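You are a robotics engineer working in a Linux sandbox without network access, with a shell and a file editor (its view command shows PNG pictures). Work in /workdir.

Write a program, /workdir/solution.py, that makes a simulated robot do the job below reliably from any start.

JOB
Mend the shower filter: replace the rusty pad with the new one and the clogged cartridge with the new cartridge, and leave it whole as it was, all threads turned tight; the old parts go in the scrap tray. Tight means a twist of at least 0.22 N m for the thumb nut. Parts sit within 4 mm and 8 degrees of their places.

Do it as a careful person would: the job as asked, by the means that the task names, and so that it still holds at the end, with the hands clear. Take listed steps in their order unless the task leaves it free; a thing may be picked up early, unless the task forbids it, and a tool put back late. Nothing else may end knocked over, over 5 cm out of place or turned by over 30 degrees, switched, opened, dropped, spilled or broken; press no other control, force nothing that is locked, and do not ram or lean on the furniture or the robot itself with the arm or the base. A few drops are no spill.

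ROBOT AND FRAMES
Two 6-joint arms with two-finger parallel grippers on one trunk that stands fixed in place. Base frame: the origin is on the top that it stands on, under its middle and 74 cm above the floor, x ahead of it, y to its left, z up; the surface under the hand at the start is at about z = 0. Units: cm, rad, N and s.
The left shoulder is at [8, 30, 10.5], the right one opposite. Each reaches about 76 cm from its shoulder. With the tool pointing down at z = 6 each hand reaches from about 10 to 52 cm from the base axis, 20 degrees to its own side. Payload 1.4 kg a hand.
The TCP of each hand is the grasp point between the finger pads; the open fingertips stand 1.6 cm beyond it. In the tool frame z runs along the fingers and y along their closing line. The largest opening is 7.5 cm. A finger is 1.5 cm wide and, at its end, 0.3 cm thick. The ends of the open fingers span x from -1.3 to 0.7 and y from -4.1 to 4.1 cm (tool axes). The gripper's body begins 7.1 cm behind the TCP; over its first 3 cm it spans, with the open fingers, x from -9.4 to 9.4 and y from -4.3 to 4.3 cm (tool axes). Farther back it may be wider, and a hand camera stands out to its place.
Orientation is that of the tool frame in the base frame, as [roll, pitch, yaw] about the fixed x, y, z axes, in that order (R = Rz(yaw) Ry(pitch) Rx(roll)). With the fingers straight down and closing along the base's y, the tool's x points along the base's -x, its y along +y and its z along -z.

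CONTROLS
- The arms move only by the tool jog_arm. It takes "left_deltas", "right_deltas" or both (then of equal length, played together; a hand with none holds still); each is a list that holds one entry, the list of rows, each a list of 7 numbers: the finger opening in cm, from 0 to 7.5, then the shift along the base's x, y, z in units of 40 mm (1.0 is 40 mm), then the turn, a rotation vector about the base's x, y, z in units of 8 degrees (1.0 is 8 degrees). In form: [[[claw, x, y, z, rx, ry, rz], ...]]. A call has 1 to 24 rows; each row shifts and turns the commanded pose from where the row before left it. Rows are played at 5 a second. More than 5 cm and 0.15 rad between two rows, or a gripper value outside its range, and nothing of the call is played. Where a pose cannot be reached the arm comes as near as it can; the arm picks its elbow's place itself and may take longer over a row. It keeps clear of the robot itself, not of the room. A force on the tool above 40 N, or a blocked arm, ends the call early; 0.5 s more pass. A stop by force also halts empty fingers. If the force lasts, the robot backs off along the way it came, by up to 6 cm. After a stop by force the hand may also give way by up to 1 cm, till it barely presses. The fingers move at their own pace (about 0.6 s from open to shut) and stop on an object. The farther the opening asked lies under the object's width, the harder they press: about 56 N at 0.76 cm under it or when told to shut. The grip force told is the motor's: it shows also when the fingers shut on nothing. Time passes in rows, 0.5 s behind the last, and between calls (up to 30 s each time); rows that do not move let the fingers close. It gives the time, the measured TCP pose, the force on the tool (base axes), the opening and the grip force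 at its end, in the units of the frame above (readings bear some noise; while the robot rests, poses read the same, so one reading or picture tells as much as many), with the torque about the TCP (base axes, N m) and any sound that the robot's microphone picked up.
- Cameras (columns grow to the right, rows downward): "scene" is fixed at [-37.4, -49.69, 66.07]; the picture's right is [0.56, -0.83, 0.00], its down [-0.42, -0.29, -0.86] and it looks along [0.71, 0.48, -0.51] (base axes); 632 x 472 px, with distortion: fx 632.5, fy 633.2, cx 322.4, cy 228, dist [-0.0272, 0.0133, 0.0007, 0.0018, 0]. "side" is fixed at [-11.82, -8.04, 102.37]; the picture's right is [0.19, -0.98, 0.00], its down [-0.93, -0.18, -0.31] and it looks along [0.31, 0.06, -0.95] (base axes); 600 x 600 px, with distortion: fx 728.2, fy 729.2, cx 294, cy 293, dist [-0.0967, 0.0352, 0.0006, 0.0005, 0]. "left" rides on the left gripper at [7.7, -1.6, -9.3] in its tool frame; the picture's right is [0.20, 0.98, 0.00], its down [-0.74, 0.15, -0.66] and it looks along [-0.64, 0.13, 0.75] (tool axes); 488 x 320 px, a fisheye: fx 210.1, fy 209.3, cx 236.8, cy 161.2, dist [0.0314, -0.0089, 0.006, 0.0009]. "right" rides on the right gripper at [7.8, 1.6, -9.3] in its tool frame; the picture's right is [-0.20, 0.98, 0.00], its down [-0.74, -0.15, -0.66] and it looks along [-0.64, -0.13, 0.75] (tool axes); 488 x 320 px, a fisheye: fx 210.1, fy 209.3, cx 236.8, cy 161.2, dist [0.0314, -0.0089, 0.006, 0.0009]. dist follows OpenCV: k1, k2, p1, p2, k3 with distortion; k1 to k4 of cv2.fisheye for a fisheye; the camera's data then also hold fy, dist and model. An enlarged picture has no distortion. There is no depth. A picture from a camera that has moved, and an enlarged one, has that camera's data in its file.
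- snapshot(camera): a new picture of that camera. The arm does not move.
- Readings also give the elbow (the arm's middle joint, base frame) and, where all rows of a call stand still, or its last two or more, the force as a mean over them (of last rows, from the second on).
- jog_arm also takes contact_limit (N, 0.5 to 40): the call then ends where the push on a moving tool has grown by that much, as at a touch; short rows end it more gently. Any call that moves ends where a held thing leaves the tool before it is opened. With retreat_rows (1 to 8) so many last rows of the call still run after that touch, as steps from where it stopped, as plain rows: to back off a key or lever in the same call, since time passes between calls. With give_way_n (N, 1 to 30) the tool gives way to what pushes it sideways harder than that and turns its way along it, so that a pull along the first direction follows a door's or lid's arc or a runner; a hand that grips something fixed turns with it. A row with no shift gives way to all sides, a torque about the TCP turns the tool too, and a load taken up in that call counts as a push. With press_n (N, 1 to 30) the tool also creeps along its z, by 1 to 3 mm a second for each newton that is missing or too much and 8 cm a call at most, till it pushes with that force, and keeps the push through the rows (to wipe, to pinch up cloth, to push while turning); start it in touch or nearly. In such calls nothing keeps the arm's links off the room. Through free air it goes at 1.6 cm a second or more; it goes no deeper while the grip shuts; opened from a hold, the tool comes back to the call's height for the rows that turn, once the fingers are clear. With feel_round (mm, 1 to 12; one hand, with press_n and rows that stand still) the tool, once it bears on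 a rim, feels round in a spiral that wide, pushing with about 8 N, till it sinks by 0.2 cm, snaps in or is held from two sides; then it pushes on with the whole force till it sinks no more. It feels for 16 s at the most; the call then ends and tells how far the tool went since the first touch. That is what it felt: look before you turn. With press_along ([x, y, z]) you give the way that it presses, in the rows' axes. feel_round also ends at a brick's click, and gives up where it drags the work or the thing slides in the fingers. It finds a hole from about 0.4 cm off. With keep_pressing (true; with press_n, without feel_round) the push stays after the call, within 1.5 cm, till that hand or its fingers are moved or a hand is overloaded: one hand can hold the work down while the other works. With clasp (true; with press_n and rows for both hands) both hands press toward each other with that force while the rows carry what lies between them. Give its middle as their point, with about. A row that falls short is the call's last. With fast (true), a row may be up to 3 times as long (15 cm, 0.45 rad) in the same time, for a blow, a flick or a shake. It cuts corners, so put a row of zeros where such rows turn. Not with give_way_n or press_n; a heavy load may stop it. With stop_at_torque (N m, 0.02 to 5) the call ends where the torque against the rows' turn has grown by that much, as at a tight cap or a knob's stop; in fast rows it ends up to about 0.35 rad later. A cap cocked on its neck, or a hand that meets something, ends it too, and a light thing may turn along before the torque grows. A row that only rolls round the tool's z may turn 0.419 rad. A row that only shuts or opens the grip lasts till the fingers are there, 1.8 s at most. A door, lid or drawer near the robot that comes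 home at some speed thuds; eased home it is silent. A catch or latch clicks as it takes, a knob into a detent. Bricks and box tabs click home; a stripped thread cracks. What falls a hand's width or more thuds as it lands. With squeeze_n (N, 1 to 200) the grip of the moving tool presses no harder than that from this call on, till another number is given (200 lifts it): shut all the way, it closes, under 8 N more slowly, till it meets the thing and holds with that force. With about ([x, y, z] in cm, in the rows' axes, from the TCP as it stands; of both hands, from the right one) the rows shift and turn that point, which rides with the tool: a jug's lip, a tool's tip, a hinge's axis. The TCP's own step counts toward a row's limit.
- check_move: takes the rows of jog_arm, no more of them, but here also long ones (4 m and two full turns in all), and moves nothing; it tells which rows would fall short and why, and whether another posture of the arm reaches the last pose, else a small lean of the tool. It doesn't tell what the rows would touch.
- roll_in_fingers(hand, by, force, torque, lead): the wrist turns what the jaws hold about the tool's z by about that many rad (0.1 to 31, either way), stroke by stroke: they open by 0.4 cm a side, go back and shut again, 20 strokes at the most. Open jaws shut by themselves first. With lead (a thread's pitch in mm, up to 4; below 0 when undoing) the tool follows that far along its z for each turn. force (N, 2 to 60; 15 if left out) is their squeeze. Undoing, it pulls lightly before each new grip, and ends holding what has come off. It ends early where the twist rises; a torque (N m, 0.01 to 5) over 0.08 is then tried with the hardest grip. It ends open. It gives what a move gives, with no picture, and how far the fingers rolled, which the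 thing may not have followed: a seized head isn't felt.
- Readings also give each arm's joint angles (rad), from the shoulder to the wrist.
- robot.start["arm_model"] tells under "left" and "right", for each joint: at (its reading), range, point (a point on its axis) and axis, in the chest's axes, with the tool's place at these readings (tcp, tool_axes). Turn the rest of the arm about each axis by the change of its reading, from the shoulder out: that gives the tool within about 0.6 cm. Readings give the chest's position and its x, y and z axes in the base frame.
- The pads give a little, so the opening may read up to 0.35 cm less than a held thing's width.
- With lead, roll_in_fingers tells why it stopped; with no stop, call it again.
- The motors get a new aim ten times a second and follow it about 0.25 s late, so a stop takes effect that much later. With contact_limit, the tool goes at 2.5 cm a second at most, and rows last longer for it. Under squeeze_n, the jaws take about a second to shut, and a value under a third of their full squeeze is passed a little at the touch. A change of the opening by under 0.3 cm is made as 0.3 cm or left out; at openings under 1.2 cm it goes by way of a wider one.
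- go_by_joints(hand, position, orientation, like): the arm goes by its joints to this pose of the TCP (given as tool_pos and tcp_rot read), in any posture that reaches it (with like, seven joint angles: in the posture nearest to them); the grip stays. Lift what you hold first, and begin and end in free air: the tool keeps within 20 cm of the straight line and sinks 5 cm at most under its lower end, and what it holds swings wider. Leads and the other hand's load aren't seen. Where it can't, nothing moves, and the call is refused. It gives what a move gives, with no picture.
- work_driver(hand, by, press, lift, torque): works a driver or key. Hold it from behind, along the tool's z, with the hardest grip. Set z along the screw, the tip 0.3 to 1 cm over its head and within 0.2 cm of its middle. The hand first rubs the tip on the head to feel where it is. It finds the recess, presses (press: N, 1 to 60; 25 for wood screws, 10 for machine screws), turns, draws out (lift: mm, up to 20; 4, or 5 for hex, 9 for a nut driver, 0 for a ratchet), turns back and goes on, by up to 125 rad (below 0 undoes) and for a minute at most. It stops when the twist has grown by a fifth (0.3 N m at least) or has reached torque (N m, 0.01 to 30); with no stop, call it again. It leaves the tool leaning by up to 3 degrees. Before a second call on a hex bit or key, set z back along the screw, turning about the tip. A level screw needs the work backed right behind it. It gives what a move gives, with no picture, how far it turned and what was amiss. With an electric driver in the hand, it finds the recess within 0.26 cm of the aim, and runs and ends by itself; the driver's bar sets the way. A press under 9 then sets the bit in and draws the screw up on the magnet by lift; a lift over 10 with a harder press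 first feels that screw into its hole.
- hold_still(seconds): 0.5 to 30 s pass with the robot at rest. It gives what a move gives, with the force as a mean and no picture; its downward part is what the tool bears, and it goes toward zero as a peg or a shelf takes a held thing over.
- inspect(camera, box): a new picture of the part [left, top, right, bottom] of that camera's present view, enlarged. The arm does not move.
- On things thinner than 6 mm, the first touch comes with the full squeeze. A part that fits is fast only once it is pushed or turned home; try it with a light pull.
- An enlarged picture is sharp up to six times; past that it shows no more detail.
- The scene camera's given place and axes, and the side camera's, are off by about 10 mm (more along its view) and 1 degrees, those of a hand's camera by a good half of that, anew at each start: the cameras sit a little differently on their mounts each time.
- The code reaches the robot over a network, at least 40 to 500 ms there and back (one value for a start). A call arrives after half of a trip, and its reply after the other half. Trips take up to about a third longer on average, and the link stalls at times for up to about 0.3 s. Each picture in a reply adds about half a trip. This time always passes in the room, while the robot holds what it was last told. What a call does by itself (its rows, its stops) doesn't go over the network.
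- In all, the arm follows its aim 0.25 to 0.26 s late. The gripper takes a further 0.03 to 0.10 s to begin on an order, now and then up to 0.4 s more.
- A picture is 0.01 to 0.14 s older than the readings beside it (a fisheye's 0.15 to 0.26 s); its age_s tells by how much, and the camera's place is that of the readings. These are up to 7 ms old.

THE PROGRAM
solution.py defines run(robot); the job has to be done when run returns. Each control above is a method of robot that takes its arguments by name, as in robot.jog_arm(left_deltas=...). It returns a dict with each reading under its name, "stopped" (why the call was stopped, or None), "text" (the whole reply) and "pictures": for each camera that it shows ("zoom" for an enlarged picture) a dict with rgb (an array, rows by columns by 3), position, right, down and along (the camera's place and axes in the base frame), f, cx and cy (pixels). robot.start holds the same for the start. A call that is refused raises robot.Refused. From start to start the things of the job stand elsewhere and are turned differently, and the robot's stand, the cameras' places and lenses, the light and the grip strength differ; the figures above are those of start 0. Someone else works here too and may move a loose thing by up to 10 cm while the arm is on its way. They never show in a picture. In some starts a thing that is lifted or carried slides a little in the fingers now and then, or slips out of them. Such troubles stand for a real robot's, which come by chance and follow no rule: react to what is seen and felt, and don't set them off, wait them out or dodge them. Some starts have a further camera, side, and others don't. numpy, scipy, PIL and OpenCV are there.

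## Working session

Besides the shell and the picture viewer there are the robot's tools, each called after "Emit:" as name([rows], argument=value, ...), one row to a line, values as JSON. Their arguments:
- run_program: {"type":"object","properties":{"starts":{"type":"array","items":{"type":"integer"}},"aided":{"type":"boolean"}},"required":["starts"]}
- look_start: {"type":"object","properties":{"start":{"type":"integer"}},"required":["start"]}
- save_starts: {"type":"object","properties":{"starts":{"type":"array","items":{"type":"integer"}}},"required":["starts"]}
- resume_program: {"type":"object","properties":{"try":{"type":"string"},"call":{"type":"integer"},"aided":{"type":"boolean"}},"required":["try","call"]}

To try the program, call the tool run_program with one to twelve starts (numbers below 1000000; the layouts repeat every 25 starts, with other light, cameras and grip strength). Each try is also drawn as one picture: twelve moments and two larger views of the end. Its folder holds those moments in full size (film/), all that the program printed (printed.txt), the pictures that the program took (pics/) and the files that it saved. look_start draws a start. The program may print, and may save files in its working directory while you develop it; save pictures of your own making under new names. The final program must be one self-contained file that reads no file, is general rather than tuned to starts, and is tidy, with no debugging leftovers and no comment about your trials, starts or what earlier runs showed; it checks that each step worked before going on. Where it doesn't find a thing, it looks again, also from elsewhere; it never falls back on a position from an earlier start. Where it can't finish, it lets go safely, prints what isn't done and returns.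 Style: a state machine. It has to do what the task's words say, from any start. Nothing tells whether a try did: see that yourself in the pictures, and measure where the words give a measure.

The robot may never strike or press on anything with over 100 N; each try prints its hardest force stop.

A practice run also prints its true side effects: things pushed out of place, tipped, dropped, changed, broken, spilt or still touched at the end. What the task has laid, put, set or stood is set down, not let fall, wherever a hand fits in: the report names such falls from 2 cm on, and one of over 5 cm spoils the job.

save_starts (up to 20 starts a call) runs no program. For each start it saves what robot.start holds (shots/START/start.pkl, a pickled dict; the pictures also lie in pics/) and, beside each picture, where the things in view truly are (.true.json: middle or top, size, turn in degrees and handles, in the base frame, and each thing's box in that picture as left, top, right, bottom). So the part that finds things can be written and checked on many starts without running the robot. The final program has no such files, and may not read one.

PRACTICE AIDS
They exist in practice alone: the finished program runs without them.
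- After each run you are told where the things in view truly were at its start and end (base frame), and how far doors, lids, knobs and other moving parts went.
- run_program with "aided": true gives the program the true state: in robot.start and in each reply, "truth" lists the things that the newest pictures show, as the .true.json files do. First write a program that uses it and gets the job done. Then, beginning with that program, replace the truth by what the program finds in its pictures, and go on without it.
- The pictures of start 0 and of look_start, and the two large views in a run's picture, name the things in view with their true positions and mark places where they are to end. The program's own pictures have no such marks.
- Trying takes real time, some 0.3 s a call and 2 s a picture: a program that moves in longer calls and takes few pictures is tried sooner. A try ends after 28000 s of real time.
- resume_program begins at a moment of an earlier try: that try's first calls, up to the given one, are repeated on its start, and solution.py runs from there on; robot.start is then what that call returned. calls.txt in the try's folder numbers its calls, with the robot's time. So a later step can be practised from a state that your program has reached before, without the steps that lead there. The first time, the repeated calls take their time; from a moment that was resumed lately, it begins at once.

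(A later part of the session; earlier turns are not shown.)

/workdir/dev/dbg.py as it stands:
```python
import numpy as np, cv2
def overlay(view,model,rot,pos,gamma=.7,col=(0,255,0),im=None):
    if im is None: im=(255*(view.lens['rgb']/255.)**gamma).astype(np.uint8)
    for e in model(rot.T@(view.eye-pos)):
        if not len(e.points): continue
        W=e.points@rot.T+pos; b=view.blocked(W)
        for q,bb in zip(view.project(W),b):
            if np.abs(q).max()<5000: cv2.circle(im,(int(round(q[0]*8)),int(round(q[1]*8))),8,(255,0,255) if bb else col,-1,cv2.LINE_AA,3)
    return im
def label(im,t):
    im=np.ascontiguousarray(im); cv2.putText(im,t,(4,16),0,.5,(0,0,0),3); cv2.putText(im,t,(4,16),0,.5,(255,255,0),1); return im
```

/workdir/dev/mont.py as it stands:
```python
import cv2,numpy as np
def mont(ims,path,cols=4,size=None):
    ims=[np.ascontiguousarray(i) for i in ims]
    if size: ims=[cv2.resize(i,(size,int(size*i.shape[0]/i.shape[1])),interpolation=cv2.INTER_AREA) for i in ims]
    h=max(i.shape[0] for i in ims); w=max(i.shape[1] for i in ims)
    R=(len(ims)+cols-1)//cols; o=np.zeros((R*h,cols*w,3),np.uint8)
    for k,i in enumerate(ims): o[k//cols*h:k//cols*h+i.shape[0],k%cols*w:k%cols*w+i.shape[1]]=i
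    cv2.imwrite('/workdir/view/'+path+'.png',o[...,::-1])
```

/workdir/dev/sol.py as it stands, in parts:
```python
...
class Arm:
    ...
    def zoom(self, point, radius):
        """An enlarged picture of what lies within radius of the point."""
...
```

```bash
cd /workdir; sed -n 1,620p solution.py
```

```text
"""Mends the shower filter: strips the rod, scraps the old pad and cartridge, rebuilds it with the new ones.

All lengths are in cm. The joint readings are corrected by a model that is fitted to the hand cameras' views of
the filter; every part is found again just before it is taken, and measured in the fingers before it is threaded.
"""
from dataclasses import dataclass, replace
from itertools import islice, product

import cv2
import numpy as np
from scipy.sparse.csgraph import dijkstra
from scipy.spatial.distance import cdist
from scipy.spatial.transform import Rotation

UP = np.array([0.0, 0.0, 1.0])
deg = np.radians


class Trouble(Exception):
    """A step did not work."""


def turn(vector):
    vector = np.array(vector, float)
    return Rotation.from_rotvec(vector.reshape(-1, 3)).as_matrix().reshape(vector.shape + (3,))


def turn_of(matrix):
    return Rotation.from_matrix(matrix).as_rotvec()


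def about_z(angle):
    return turn(np.multiply.outer(angle, UP))


def heading(vector):
    return np.arctan2(vector[..., 1], vector[..., 0])


def length(vector):
    return np.linalg.norm(vector, axis=-1)


def unit(vector):
    return vector / (length(vector)[..., None] + 1e-12)


def wrap(angle):
    return (angle + np.pi) % (2 * np.pi) - np.pi


def at_height(point, z):
    return np.array([point[0], point[1], z])


def apply(rot, vector):
    return (rot @ vector[..., None])[..., 0]


def inverse(rot):
    return np.swapaxes(rot, -1, -2)


def small_turn(rot):
    """The turn vector of a small rotation, quickly."""
    return 0.5 * (rot - inverse(rot))[..., [2, 0, 1], [1, 2, 0]]


# ---------------------------------------------------------------- kinematics and their calibration

JOINTS = [0, 1, 3, 4, 5, 6]
DOWN = np.diag([-1.0, 1.0, -1.0])


def tool_rot(yaw, tilt, lean=0.0):
    """The fingers point down; a negative tilt swings them away from the camera's side, lean swings them sideways."""
    return about_z(yaw) @ DOWN @ turn(np.multiply.outer(tilt, [0, 1, 0])) @ turn(np.multiply.outer(lean, [1, 0, 0]))


class Chain:
    """An arm's six joints, as the robot's own model has them."""

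    def __init__(self, start, side):
        model, chest, axes = start["arm_model"][side], np.array(start["chest position"]), np.array(start["chest axes"])
        self.zero = np.array(model["at"])[JOINTS]
        self.low, self.high = np.array(model["range"])[JOINTS].T + [[0.035], [-0.035]]
        self.points = np.array(model["point"])[JOINTS] @ axes + chest
        self.axes = unit(np.array(model["axis"])[JOINTS] @ axes)
        self.crossing = np.cross(np.eye(3), self.axes[:, None])
        self.tcp = np.array(model["tcp"]) @ axes + chest
        self.tool = Rotation.from_matrix((np.array(model["tool_axes"]) @ axes).T).as_matrix()

    def walk(self, q):
        """The tool's position and rotation, and the joints' points and axes."""
        rot, shift = np.broadcast_to(np.eye(3), q.shape[:-1] + (3, 3)), np.zeros(q.shape[:-1] + (3,))
        points, axes = [], []
        for j, crossing in enumerate(self.crossing):
            points.append(rot @ self.points[j] + shift)
            axes.append(rot @ self.axes[j])
            angle = (q[..., j] - self.zero[j])[..., None, None]
            rot = rot @ (np.eye(3) + np.sin(angle) * crossing + (1 - np.cos(angle)) * (crossing @ crossing))
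            shift = points[-1] - rot @ self.points[j]
        return rot @ self.tcp + shift, rot @ self.tool, np.stack(points, -2), np.stack(axes, -2)

    def margin(self, q):
        return np.minimum(q - self.low, self.high - q).min(-1)


def solve_joints(walk, pos, rot, q):
    """The joint angles near q at which walk gives these poses, and whether it does."""
    for _ in range(16):
        at, facing, points, axes = walk(q)
        miss = np.concatenate([pos - at, 20 * small_turn(rot @ inverse(facing))], -1)
        if np.abs(miss).max(initial=0) < 2e-3:
            break
        slopes = np.concatenate([np.cross(axes, at[..., None, :] - points), 20 * axes], -1)
        step = np.linalg.solve(slopes @ inverse(slopes) + 0.1 * np.eye(6), slopes @ miss[..., None])[..., 0]
        q = q + step / np.maximum(1, np.abs(step).max(-1, keepdims=True) / 0.35)
    return q, (np.abs(miss).max(-1) < 0.02) & ((rot * facing).sum((-1, -2)) > 2)


@dataclass
class Sighting:
    """The pose of the filter, or of the arm's own fingers, in a hand camera's frame."""
    q: np.ndarray
    slack: np.ndarray
    rot: np.ndarray
    pos: np.ndarray
    weight: np.ndarray
    of_fingers: bool


class Calibration:
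    """Where tool and hand camera truly are at given joint readings.

    Its values are the camera's turn and shift on its mount, the shift of the arm's foot, and for each joint its
    offset, its backlash and the two parts of its encoder's wobble.
    """
    SPREAD = np.repeat([0.008, 0.5, 0.9, 0.045, 0.045, 0.003, 0.003] + [0.012] * 4, 3)

    def __init__(self, chain, eye, axes):
        self.chain, self.eye, self.axes = chain, eye, axes
        self.values, self.sightings = np.zeros(len(self.SPREAD)), []

    def walk(self, q, slack=0.0, values=None):
        values = self.values if values is None else values
        foot, offset, backlash, sine, cosine = np.split(values, [6, 9, 15, 21, 27], -1)[1:]
        pos, rot, points, axes = self.chain.walk(q + offset + backlash * slack + sine * np.sin(q) + cosine * np.cos(q))
        return pos + foot, rot, points + foot[..., None, :], axes

    def foot_shift(self):
        return self.values[6:9]

    def count(self):
        return sum(not sighting.of_fingers for sighting in self.sightings)

    def mount(self, values=None):
        """The camera's place and axes in the tool's frame."""
        values = self.values if values is None else values
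        return self.eye + values[..., 3:6], self.axes @ turn(-values[..., :3])

    def misses(self, sighting, values, site):
        """How far a sighting lies from what these values and the filter's site (x, y, yaw) foretell."""
        eye, axes = self.mount(values)
        if sighting.of_fingers:
            rot, pos = axes, apply(axes, -eye)
        else:
            at, facing = self.walk(sighting.q, sighting.slack, values)[:2]
            axes = axes @ inverse(facing)
            rot, pos = axes @ about_z(site[..., 2]), apply(axes, site * [1, 1, 0] - at - apply(facing, eye))
        return np.concatenate([small_turn(rot @ sighting.rot.T), pos - sighting.pos], -1)

    def add(self, q, slack, view, fit, of_fingers=False):
        both, pos = np.kron(np.eye(2), view.axes), view.axes @ (fit.pos - view.eye)
        information = both @ fit.information @ both.T
        lever = np.block([[np.eye(3), np.zeros((3, 3))], [np.cross(pos, np.eye(3)), np.eye(3)]])
        floor = lever @ np.diag(np.repeat([0.001, 0.03], 3) ** 2) @ lever.T
        weight = information @ np.linalg.inv(np.eye(6) + floor @ information)
        self.sightings.append(Sighting(q, slack, view.axes @ fit.rot, pos, weight, of_fingers))


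def calibrate(calibrations, site, site_spread):
    """Fits the arms' values, and the filter's site within its spread, to all sightings; returns the site."""
    spread = np.concatenate([site_spread, *[c.SPREAD for c in calibrations]])
    state = np.concatenate([np.zeros(3), *[c.values for c in calibrations]]) / spread
    trials = np.vstack([np.zeros(len(state)), 1e-3 * np.eye(len(state))])
    for step in range(7):
        information, pull = np.eye(len(state)), state.copy()
        values = (state + trials) * spread
        for calibration, own in zip(calibrations, np.split(values[:, 3:], len(calibrations), 1)):
            for sighting in calibration.sightings:
                misses = calibration.misses(sighting, own, site + values[:, :3])
                slopes = (misses[1:] - misses[0]) * 1e3
                doubt = 1 + misses[0] @ sighting.weight @ misses[0] / 25 * (step > 1)
                information += slopes @ sighting.weight @ slopes.T / doubt
                pull += slopes @ sighting.weight @ misses[0] / doubt
        state = state - np.linalg.solve(information, pull)
    for calibration, own in zip(calibrations, np.split((state * spread)[3:], len(calibrations))):
        calibration.values = own
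    return site + (state * spread)[:3]


# ---------------------------------------------------------------- pictures

# Weights of red, green and blue in which a thing stands out from its background.
CHANNELS = {"dark": [-1 / 3] * 3, "bright": [1 / 3] * 3, "red": [1, -0.5, -0.5], "green": [-0.7, 1, -0.3],
            "blue": [-0.7, -0.3, 1], "slate": [-0.7, -0.3, 0.3], "yellow": [0.5, 0.5, -1],
            "rust": [1, 0, -1], "tint": [-1, 0.3, 0.7], "paper": [1 / 3] * 3}


class View:
    """A picture with its lens and its camera's place; the rows of axes are right, down and along."""

    def __init__(self, picture, eye=None, axes=None):
        self.lens = picture
        self.rgb = picture["rgb"].astype(np.float32)
        self.eye = np.array(picture["position"], float) if eye is None else eye
        self.axes = np.array([picture[k] for k in ("right", "down", "along")]) if axes is None else axes
        self.f = picture["f"]
        self.blocked = lambda points: np.zeros(points.shape[:-1], bool)
        self.clear = np.ones(self.rgb.shape[:2], np.uint8)
        self._channels = {}
        if picture.get("model") == "fisheye":
            rows, columns = self.clear.shape
            self.clear = cv2.circle(0 * self.clear, (columns // 2, rows // 2), int(0.48 * columns), 1, -1)

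    def project(self, points):
        lens, d = self.lens, (points - self.eye) @ self.axes.T
        if lens.get("model") == "fisheye":
            r = np.hypot(d[..., 0], d[..., 1]) + 1e-9
            a = np.arctan2(r, d[..., 2])
            scale = a * np.polyval([*lens["dist"][::-1], 1], np.minimum(a, 1.5) ** 2) / r
            x, y = d[..., 0] * scale, d[..., 1] * scale
        else:
            depth = np.maximum(d[..., 2], 0.01)
            x, y = d[..., 0] / depth, d[..., 1] / depth
            if "dist" in lens:
                k1, k2, p1, p2, k3 = lens["dist"]
                r2 = np.minimum(x * x + y * y, 1.0)
                g = 1 + k1 * r2 + k2 * r2 ** 2 + k3 * r2 ** 3
                x, y = x * g + 2 * p1 * x * y + p2 * (r2 + 2 * x * x), y * g + p1 * (r2 + 2 * y * y) + 2 * p2 * x * y
        return np.stack([lens["cx"] + self.f * x, lens["cy"] + lens.get("fy", self.f) * y], -1)

    def shows(self, pixels, border=3):
        last = np.array(self.clear.shape[::-1]) - 1
        cells = np.clip(pixels, 0, last).astype(int)
        return ((pixels > border) & (pixels < last - border)).all(-1) & (self.clear[cells[..., 1], cells[..., 0]] > 0)

    def mask_hand(self):
        """Leaves out the pixels in which the hand hides what lies far off."""
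        across, down = np.mgrid[-1.3:1.3:0.01, -0.5:1:0.01]
        rays = np.stack([np.sin(across) * np.cos(down), np.sin(down), np.cos(across) * np.cos(down)], -1)
        points = self.eye + 50 * rays @ self.axes
        for pixel in self.project(points[self.blocked(points)]).astype(int).tolist():
            cv2.circle(self.clear, pixel, 5, 0, -1)
        return self

    def channel(self, name, blur=0.9):
        if (name, blur) not in self._channels:
            image = self.rgb if name == "any" else self.rgb @ np.array(CHANNELS[name], np.float32)
            if name == "tint":
                image *= 375 / (self.rgb.mean(-1) + 25)
            elif name == "paper":
                image = 100 * np.maximum(image / self.table_level(), 1.1)
            self._channels[name, blur] = cv2.GaussianBlur(image, (0, 0), blur)
        return self._channels[name, blur]

    def sample(self, name, pixels, blur=0.9):
        flat = pixels.reshape(-1, 2).astype(np.float32)
        grid = np.resize(flat, (-(-len(flat) // 1024), 1024, 2))
        values = cv2.remap(self.channel(name, blur), grid, None, cv2.INTER_LINEAR, borderMode=cv2.BORDER_REPLICATE)
        return values.reshape(-1, *values.shape[2:])[:len(flat)].reshape(pixels.shape[:-1] + values.shape[2:])

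    def table_level(self):
        """How bright the table is."""
        pixels = self.project(np.mgrid[0:45, -45:45, 0:1].reshape(3, -1).T.astype(float))
        return float(np.median(self.sample("bright", pixels[self.shows(pixels)])))


@dataclass
class Edges:
    """Points on a model's edges with their directions; the model's side is the higher one in the channel."""
    points: np.ndarray
    along: np.ndarray
    outward: np.ndarray
    channel: str
    weight: float = 1.0

    def only(self, mask):
        return Edges(self.points[mask], self.along[mask], self.outward[mask], self.channel, self.weight)

    def clear_of(self, eye, cylinders):
        """Without the points that lie behind upright cylinders (radius, bottom, top) on the model's axis."""
        seen = np.ones(len(self.points), bool)
        for cylinder in cylinders:
            seen &= ~behind_cylinder(self.points, eye, *cylinder)
        return self.only(seen)

    def in_view(self, view, rot, pos):
        """The points' pixels, and there the edge's direction and its outward normal."""
        world = self.points @ rot.T + pos
        pixels = view.project(world)
        along = unit(view.project(world + 0.01 * self.along @ rot.T) - pixels)
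        normal = along[:, ::-1] * [1, -1]
        outward = view.project(world + 0.01 * self.outward @ rot.T) - pixels
        return pixels, along, normal * np.sign((outward * normal).sum(1))[:, None]


def joined(pieces, channel, weight=1.0):
    return Edges(*(np.vstack(column) for column in zip(np.zeros((3, 0, 3)), *pieces)), channel, weight)


def line(start, end, outward, count, inset=0.1):
    start, end = np.array(start, float), np.array(end, float)
    points = start + np.linspace(inset, 1 - inset, count)[:, None] * (end - start)
    return points, np.tile(unit(end - start), (count, 1)), np.tile(np.array(outward, float), (count, 1))


def circle(radius, z, count, sense=1):
    a = (np.arange(count) + 0.5) * 2 * np.pi / count
    radial = np.c_[np.cos(a), np.sin(a), 0 * a]
    return radius * radial + z * UP, np.cross(UP, radial), sense * radial


def behind_cylinder(points, eye, radius, bottom, top):
    ray = eye - points
    rise = np.where(np.abs(ray[..., 2]) < 1e-9, 1e-9, ray[..., 2])
    a, b = (bottom - points[..., 2]) / rise, (top - points[..., 2]) / rise
    first, last = np.maximum(np.minimum(a, b), 0), np.minimum(np.maximum(a, b), 1)
    nearest = -(points[..., :2] * ray[..., :2]).sum(-1) / ((ray[..., :2] ** 2).sum(-1) + 1e-9)
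    nearest = np.clip(nearest, first, np.maximum(first, last))
    return (last > first) & (length(points[..., :2] + nearest[..., None] * ray[..., :2]) < radius)


def outline(profile, eye, count=48, sides=5):
    """The silhouette of a convex solid of revolution with the profile (radius, z), as pieces of edges."""
    profile = np.array(profile, float)
    radial, along, _ = circle(1.0, 0.0, count)
    corners = radial[:, None] * profile[None, :, :1] + UP * profile[None, :, 1:]
    sight = np.arctan2(eye[2] - corners[..., 2], ((eye - corners) * radial[:, None]).sum(-1))
    sight = wrap(sight - sight[:, :1]) + sight[:, :1]
    pieces, each = [], np.arange(count)
    for corner, sense in ((sight.argmax(1), -1), (sight.argmin(1), 1)):
        slope = sight[each, corner] + sense * np.pi / 2
        outward = radial * np.cos(slope)[:, None] + UP * np.sin(slope)[:, None]
        points = corners[each, corner]
        good = (np.cos(slope) > 0.02) & (np.abs(np.sin(slope)) > 0.03)
        good &= ((points - UP * profile[:, 1].mean()) * outward).sum(1) > 0
        pieces.append((points[good], along[good], outward[good]))
    radius = profile[:, 0].max()
    wall = profile[profile[:, 0] == radius, 1]
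    return pieces + flanks(radius, wall.min(), wall.max(), eye, sides)


def flanks(radius, bottom, top, eye, count):
    """The two straight sides of an upright cylinder's silhouette."""
    if not count or length(eye[:2]) < 1.2 * radius:
        return []
    outwards = about_z(heading(eye) + np.array([-1, 1]) * np.arccos(radius / length(eye[:2])))[:, :, 0]
    return [line(radius * out + bottom * UP, radius * out + top * UP, out, count, 0.5 / count) for out in outwards]


def edge_candidates(view, edges, pixels, along, normal, reach):
    """Offsets along the normals and strengths of the four best steps in the picture near each pixel."""
    steps = np.arange(-reach - 1, reach + 1.01, 0.5)
    strip = (pixels[:, None, None] + steps[:, None, None] * normal[:, None, None]
             + 1.2 * np.arange(-2, 3)[:, None] * along[:, None, None])
    values = view.sample(edges.channel, strip).mean(2)
    drop = values[:, :-2] - values[:, 2:]
    if edges.channel == "any":
        drop = np.sqrt((drop ** 2).mean(-1))
    before, here, after = drop[:, :-2], drop[:, 1:-1], drop[:, 2:]
    peaks = np.where((here >= before) & (here > after), np.maximum(here, 0), 0)
    best = np.arange(len(pixels))[:, None], np.argsort(-peaks, 1)[:, :4]
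    between = (before - after)[best] / np.minimum((before - 2 * here + after)[best], -1e-6)
    return steps[2:-2][best[1]] + 0.25 * np.clip(between, -1, 1), peaks[best]


@dataclass
class Fit:
    """A model's pose, the information on its (turn, shift), and the shares of its edges that were found."""
    rot: np.ndarray
    pos: np.ndarray
    information: np.ndarray
    score: float = 0.0
    shares: tuple = ()
    count: int = 0

    def doubt(self):
        """How loosely the picture fixes the place of a thing that stands on the table."""
        return np.sqrt(np.trace(np.linalg.inv(self.information[2:5, 2:5] + 1e-3 * np.eye(3))[1:, 1:]))


def fit_edges(view, model, rot, pos, spread, reaches=(10, 5, 3), about=None):
    """Pulls the model's edges onto the picture's; spread is the pose's uncertainty (turn, shift) about a pose."""
    prior_rot, prior_pos = about or (rot, pos)
    prior = np.diag(np.array(spread, float) ** -2) if np.ndim(spread) == 1 else np.linalg.inv(spread)
    for reach in reaches:
        groups = []
        for edges in model(rot.T @ (view.eye - pos)):
            world = edges.points @ rot.T + pos
            edges = edges.only(view.shows(view.project(world), 4) & ~view.blocked(world))
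            if len(edges.points):
                pixels, along, normal = edges.in_view(view, rot, pos)
                groups.append((edges, pixels, normal, *edge_candidates(view, edges, pixels, along, normal, reach)))
            else:
                groups.append(None)
        if not any(groups):
            return Fit(rot, pos, np.zeros((6, 6)))
        for width in (0.5 * reach, 0.35 * reach, 0.25 * reach, max(0.7, 0.18 * reach)):
            information, pull, found = np.zeros((6, 6)), np.zeros(6), []
            for edges, pixels, normal, offsets, strengths in filter(None, groups):
                arms = edges.points @ rot.T
                now = view.project(arms + pos)
                slopes = ((view.project(arms + pos + 1e-3 * np.eye(3)[:, None]) - now) * normal).sum(-1).T * 1e3
                slopes = np.c_[np.cross(arms, slopes), slopes]
                misses = offsets - ((now - pixels) * normal).sum(1)[:, None]
                belief = strengths ** 2 / (strengths ** 2 + 2.5 ** 2) * np.exp(-0.5 * (misses / width) ** 2)
                belief *= np.sqrt(strengths / (strengths.max(1, keepdims=True) + 1e-6))
                belief /= belief.sum(1, keepdims=True) + 0.15
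                weight = edges.weight / (2 * max(width, 1.0)) ** 2
                information += weight * slopes.T @ (slopes * belief.sum(1)[:, None])
                pull += weight * slopes.T @ (belief * misses).sum(1)
                found.append(belief.sum(1) > 0.5)
            away = np.r_[turn_of(rot @ prior_rot.T), pos - prior_pos]
            step = np.linalg.solve(information + prior, pull - prior @ away)
            rot, pos = turn(step[:3]) @ rot, pos + step[3:]
    shares, hits = iter([hit.mean() for hit in found]), np.concatenate(found)
    return Fit(rot, pos, information, hits.mean(), tuple(next(shares) if g else np.nan for g in groups), len(hits))


def contrast(view, model, rots, places, eye, grain):
    """How well the model, as seen from eye in its own frame, stands out at each of many poses (0 to 1)."""
    blur = round(float(np.clip(0.6 * grain * view.f / np.median(length(places - view.eye)), 0.7, 12)), 1)
    total, weights = np.zeros(len(places)), 0.0
    for edges in model(eye):
        if not len(edges.points):
            continue
        inner, outer = (np.einsum("nij,kj->nki", rots, edges.points + s * grain * edges.outward) + places[:, None]
                        for s in (-1, 1))
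        pixels = view.project(inner), view.project(outer)
        step = view.sample(edges.channel, pixels[0], blur) - view.sample(edges.channel, pixels[1], blur)
        if edges.channel == "any":
            step = np.abs(step).mean(-1)
        seen = view.shows(pixels[0]) & view.shows(pixels[1])
        if len(places) < 1000:
            seen &= ~view.blocked(inner)
        total += edges.weight * (seen * step / (np.abs(step) + 10)).sum(1)
        weights += edges.weight * len(edges.points)
    return total / weights


def slide(view, model, rot, pos, span, deep=0.0, frame=None):
    """The position where the model stands out best, within span along two axes of a frame and deep along its third,
    which is the line of sight unless told otherwise."""
    if frame is None:
        sight = unit(pos - view.eye)
        across = unit(np.cross(sight, view.axes[1]))
        frame = np.array([across, np.cross(sight, across), sight])
    while True:
        grain = span / 8
        offsets = np.stack(np.meshgrid(*[np.linspace(-span, span, 17)] * 2, np.unique([-deep, 0, deep])), -1)
        places = pos + offsets.reshape(-1, 3) @ frame
        rots = np.broadcast_to(rot, (len(places), 3, 3))
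        pos = places[contrast(view, model, rots, places, rot.T @ (view.eye - pos), grain).argmax()]
        if grain < 0.12:
            return pos
        span, deep = 2.5 * grain, deep / 2


def scan(view, model, centre, span, grain, yaws=(0.0,), least=0.15, from_eye=True):
    """Yields the likely places (position, yaw) of a model on the table, the best first; the yaws that are tried count
    from the eye's direction, or else from the base's x."""
    axes = [np.arange(c - s, c + s + 1e-6, grain) for c, s in zip(centre[:2], np.broadcast_to(span, 2))]
    places = np.stack(np.meshgrid(*axes, [0.0]), -1).reshape(-1, 3)
    if from_eye:
        places = places[view.shows(view.project(places + UP), -20)]
    if not len(places):
        return
    places = places[np.argsort(length(places - view.eye))]
    angles = np.add.outer(yaws, heading(view.eye - places) * from_eye)
    table = np.zeros(angles.shape)
    for band in np.array_split(np.arange(len(places)), len(places) // 1500 + 1):
        middle = band[len(band) // 2]
        for row, angle in zip(table, angles):
            eye = about_z(-angle[middle]) @ (view.eye - places[middle])
            row[band] = contrast(view, model, about_z(angle[band]), places[band], eye, grain)
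    scores = table.max(0)
    while scores.max() > least:
        i = scores.argmax()
        yield places[i], angles[table[:, i].argmax(), i]
        scores[length(places - places[i]) < 3] = -1


def in_pixels(view, pos, *sizes):
    return [max(3, round(size * view.f / length(pos - view.eye))) for size in sizes]


# ---------------------------------------------------------------- what the things look like

def puck(radius, bottom, top, chamfer=0.07):
    return [(radius - chamfer, bottom), (radius, bottom + chamfer), (radius, top - chamfer), (radius - chamfer, top)]


def plate_edges(eye, cylinders, count=20):
    pieces, bevel = [], 0.12
    for outward, half, side in (((1, 0, 0), 4.5, 5.0), ((-1, 0, 0), 4.5, 5.0),
                                ((0, 1, 0), 5.0, 4.5), ((0, -1, 0), 5.0, 4.5)):
        outward = np.array(outward, float)
        corner = outward * (half - bevel) + UP * (bevel if eye @ outward > half else 0.6 - bevel)
        along = np.cross(UP, outward)
        normal = unit(np.cross(along, eye - corner))
        middle = corner + bevel * normal
        pieces.append(line(middle - side * along, middle + side * along, normal, count, 0.05))
    edges = joined(pieces, "slate").clear_of(eye, [(3.75, 0.6, 4.1), *cylinders])
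    under_ports = np.abs(edges.points[:, 0] + (eye[0] - edges.points[:, 0]) * 2.0 / eye[2]) < 1.6
    return edges.only(~under_ports)


def crown_model(eye):
    """The round upper end of the whole filter: nut, ring and disc."""
    nut, ring = (1.85, 15.55, 17.0), (1.35, 14.2, 15.1)
    return [joined(outline(puck(1.77, 15.6, 16.9, 0.1), eye, 20, 2), "dark"),
            joined(outline(puck(1.3, 14.2, 15.1), eye, 20, 2), "red").clear_of(eye, [nut]),
            joined(outline(puck(2.25, 12.0, 13.2), eye, 20, 2), "green").clear_of(eye, [nut, ring])]


def whole_filter_model(eye):
    nut = (1.85, 15.55, 17.0)
    return [plate_edges(eye, [(3.0, 4.0, 14.2), nut]),
            joined(outline(puck(1.77, 15.6, 16.9, 0.1), eye, 48, 4), "dark", 0.5).clear_of(eye, []),
            joined(outline(puck(1.3, 14.2, 15.1), eye, 48, 4), "red").clear_of(eye, [nut])]


def tray_model(eye):
    pieces = []
    for quarter in range(4):
        outward, along = about_z(quarter * np.pi / 2).T[:2]
        facing = eye @ outward > 7.5
        middle = outward * (7.3 if facing else 7.5) + UP * (0.2 if facing else 2.9)
        pieces.append(line(middle - 7 * along, middle + 7 * along, unit(np.cross(along, eye - middle)), 12))
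    return [joined(pieces, "yellow")]


def leaflet_model(eye):
    """The leaflet's printed face; its own x points away from the reader."""
    a, b, c, d = (-9.65, 21, 0.1), (-9.65, -21, 0.1), (5.5, -21, 26.5), (5.5, 21, 26.5)
    return [joined([line(a, b, (-0.5, 0, -0.87), 14, 0.03), line(b, c, (0, -1, 0), 10, 0.04),
                    line(c, d, (0.5, 0, 0.87), 14, 0.03), line(d, a, (0, 1, 0), 10, 0.04)], "paper")]


def finger_model(width):
    pieces = []
    for s in (-1, 1):
        def at(x, y, z):
            return x, s * (width / 2 + y), z
        front, back, outer = at(0.514, 0.06, 1.63), at(-0.77, 0.06, 1.6), at(0.514, 0.33, 1.57)
        bend = at(0.514, 0.816, -1.125)
        pieces += [line(front, back, (0, -s, 0.3), 5), line(back, at(-3.39, 0.133, -1.5), (0, -s, 0), 14),
                   line(outer, bend, (0, s, 0), 12), line(bend, at(0.514, 2.22, -4.5), (0, s, 0), 12),
                   line(at(0.514, 0.09, 1.57), at(0.514, 0.3, 1.57), (0.3, 0, 1), 4)]
    edges = joined(pieces, "dark")
    return lambda eye: [edges]


def rim(radius, z, eye, count, near, sense=1):
    """The half of a circle that is near the eye, or far from it."""
    points, along, outward = circle(radius, z, count, sense)
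    facing = points[:, :2] @ unit(eye[:2]) / radius
    keep = facing > 0.2 if near else facing < -0.2
    return points[keep], along[keep], outward[keep]


def hole(radius, z, eye, count, channel="bright", weight=0.5, side=1):
    """A bore's mouth, which shows only from its own side."""
    edges = joined([circle(radius, z, count // 3, -1)], channel, weight)
    return edges.only(np.full(len(edges.points), side * (eye[2] - z) > 0.2 * length(eye[:2])))


def nut_model(eye, count=48):
    return [joined(outline(puck(1.77, 0.5, 1.8, 0.1), eye, count, count // 12), "dark"),
            hole(0.42, 1.75, eye, count, weight=1.0), hole(0.42, 0.05, eye, count, weight=1.0, side=-1)]


def ring_model(eye, count=48):
    return [joined(outline(puck(1.3, 0, 0.9), eye, count, count // 12), "red"), hole(0.5, 0.87, eye, count, "any")]


def disc_model(eye, count=48):
    return [joined(outline(puck(2.21, 0, 1.2), eye, count, count // 12), "green"), hole(0.5, 1.17, eye, count)]


def bell_ends(eye, count):
    ends = joined(outline([(2.9, 0), (2.53, 10.17)], eye, count, 0), "tint")
    return ends.only(np.abs(unit(ends.points[:, :2]) @ unit(eye[:2])) > 0.25)


def bell_model(eye, count=48):
    ends = bell_ends(eye, count)
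    return [joined([rim(2.92, 0, eye, count, True), *flanks(2.88, 1, 9, eye, count // 4)], "dark"),
            joined([rim(2.55, 0, eye, count, True)], "tint"), ends.only(ends.points[:, 2] > 5)]


def bell_mouth(eye, count):
    """Where the bell does not stand on its mouth, that shows as a paler patch."""
    return joined([rim(2.48, 0, eye, count, eye[2] < 0, -1)], "tint")


def held_bell_model(eye, count=48):
    return [bell_ends(eye, count), bell_mouth(eye, count)]


def hanging_bell_model(eye, count=48):
    return [bell_ends(eye, count), joined(flanks(2.88, 1, 9, eye, count // 4), "tint")]


def tipped_bell_model(eye, count=48):
    return [*hanging_bell_model(eye, count), bell_mouth(eye, count)]
```

```bash
cd /workdir/dev; python3 - <<'E'
import cv2,numpy as np
from mont import mont
from dbg import label
ims=[]
for s,ns in ((1000,(617,751)),(1006,(590,697)),(1009,None)):
    import glob
    fs=sorted(glob.glob('/workdir/runs/059_start%d/pics/*zoom.png'%s))
    nums=[int(f.split('/')[-1][:3]) for f in fs]
    if ns is None:
        gaps=np.diff(nums); k=np.where(gaps>60)[0][-1]; ns=(nums[k],nums[k+1])
    for n in ns:
        f=glob.glob('/workdir/runs/059_start%d/pics/%03d_*.png'%(s,n))[0]
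        ims.append(label((255*(cv2.imread(f)[...,::-1]/255.)**.7).astype(np.uint8),'%d %d'%(s,n)))
mont([ims[i] for i in (0,2,4,1,3,5)],'a',3,360)
E
```

```text
(no output)
```

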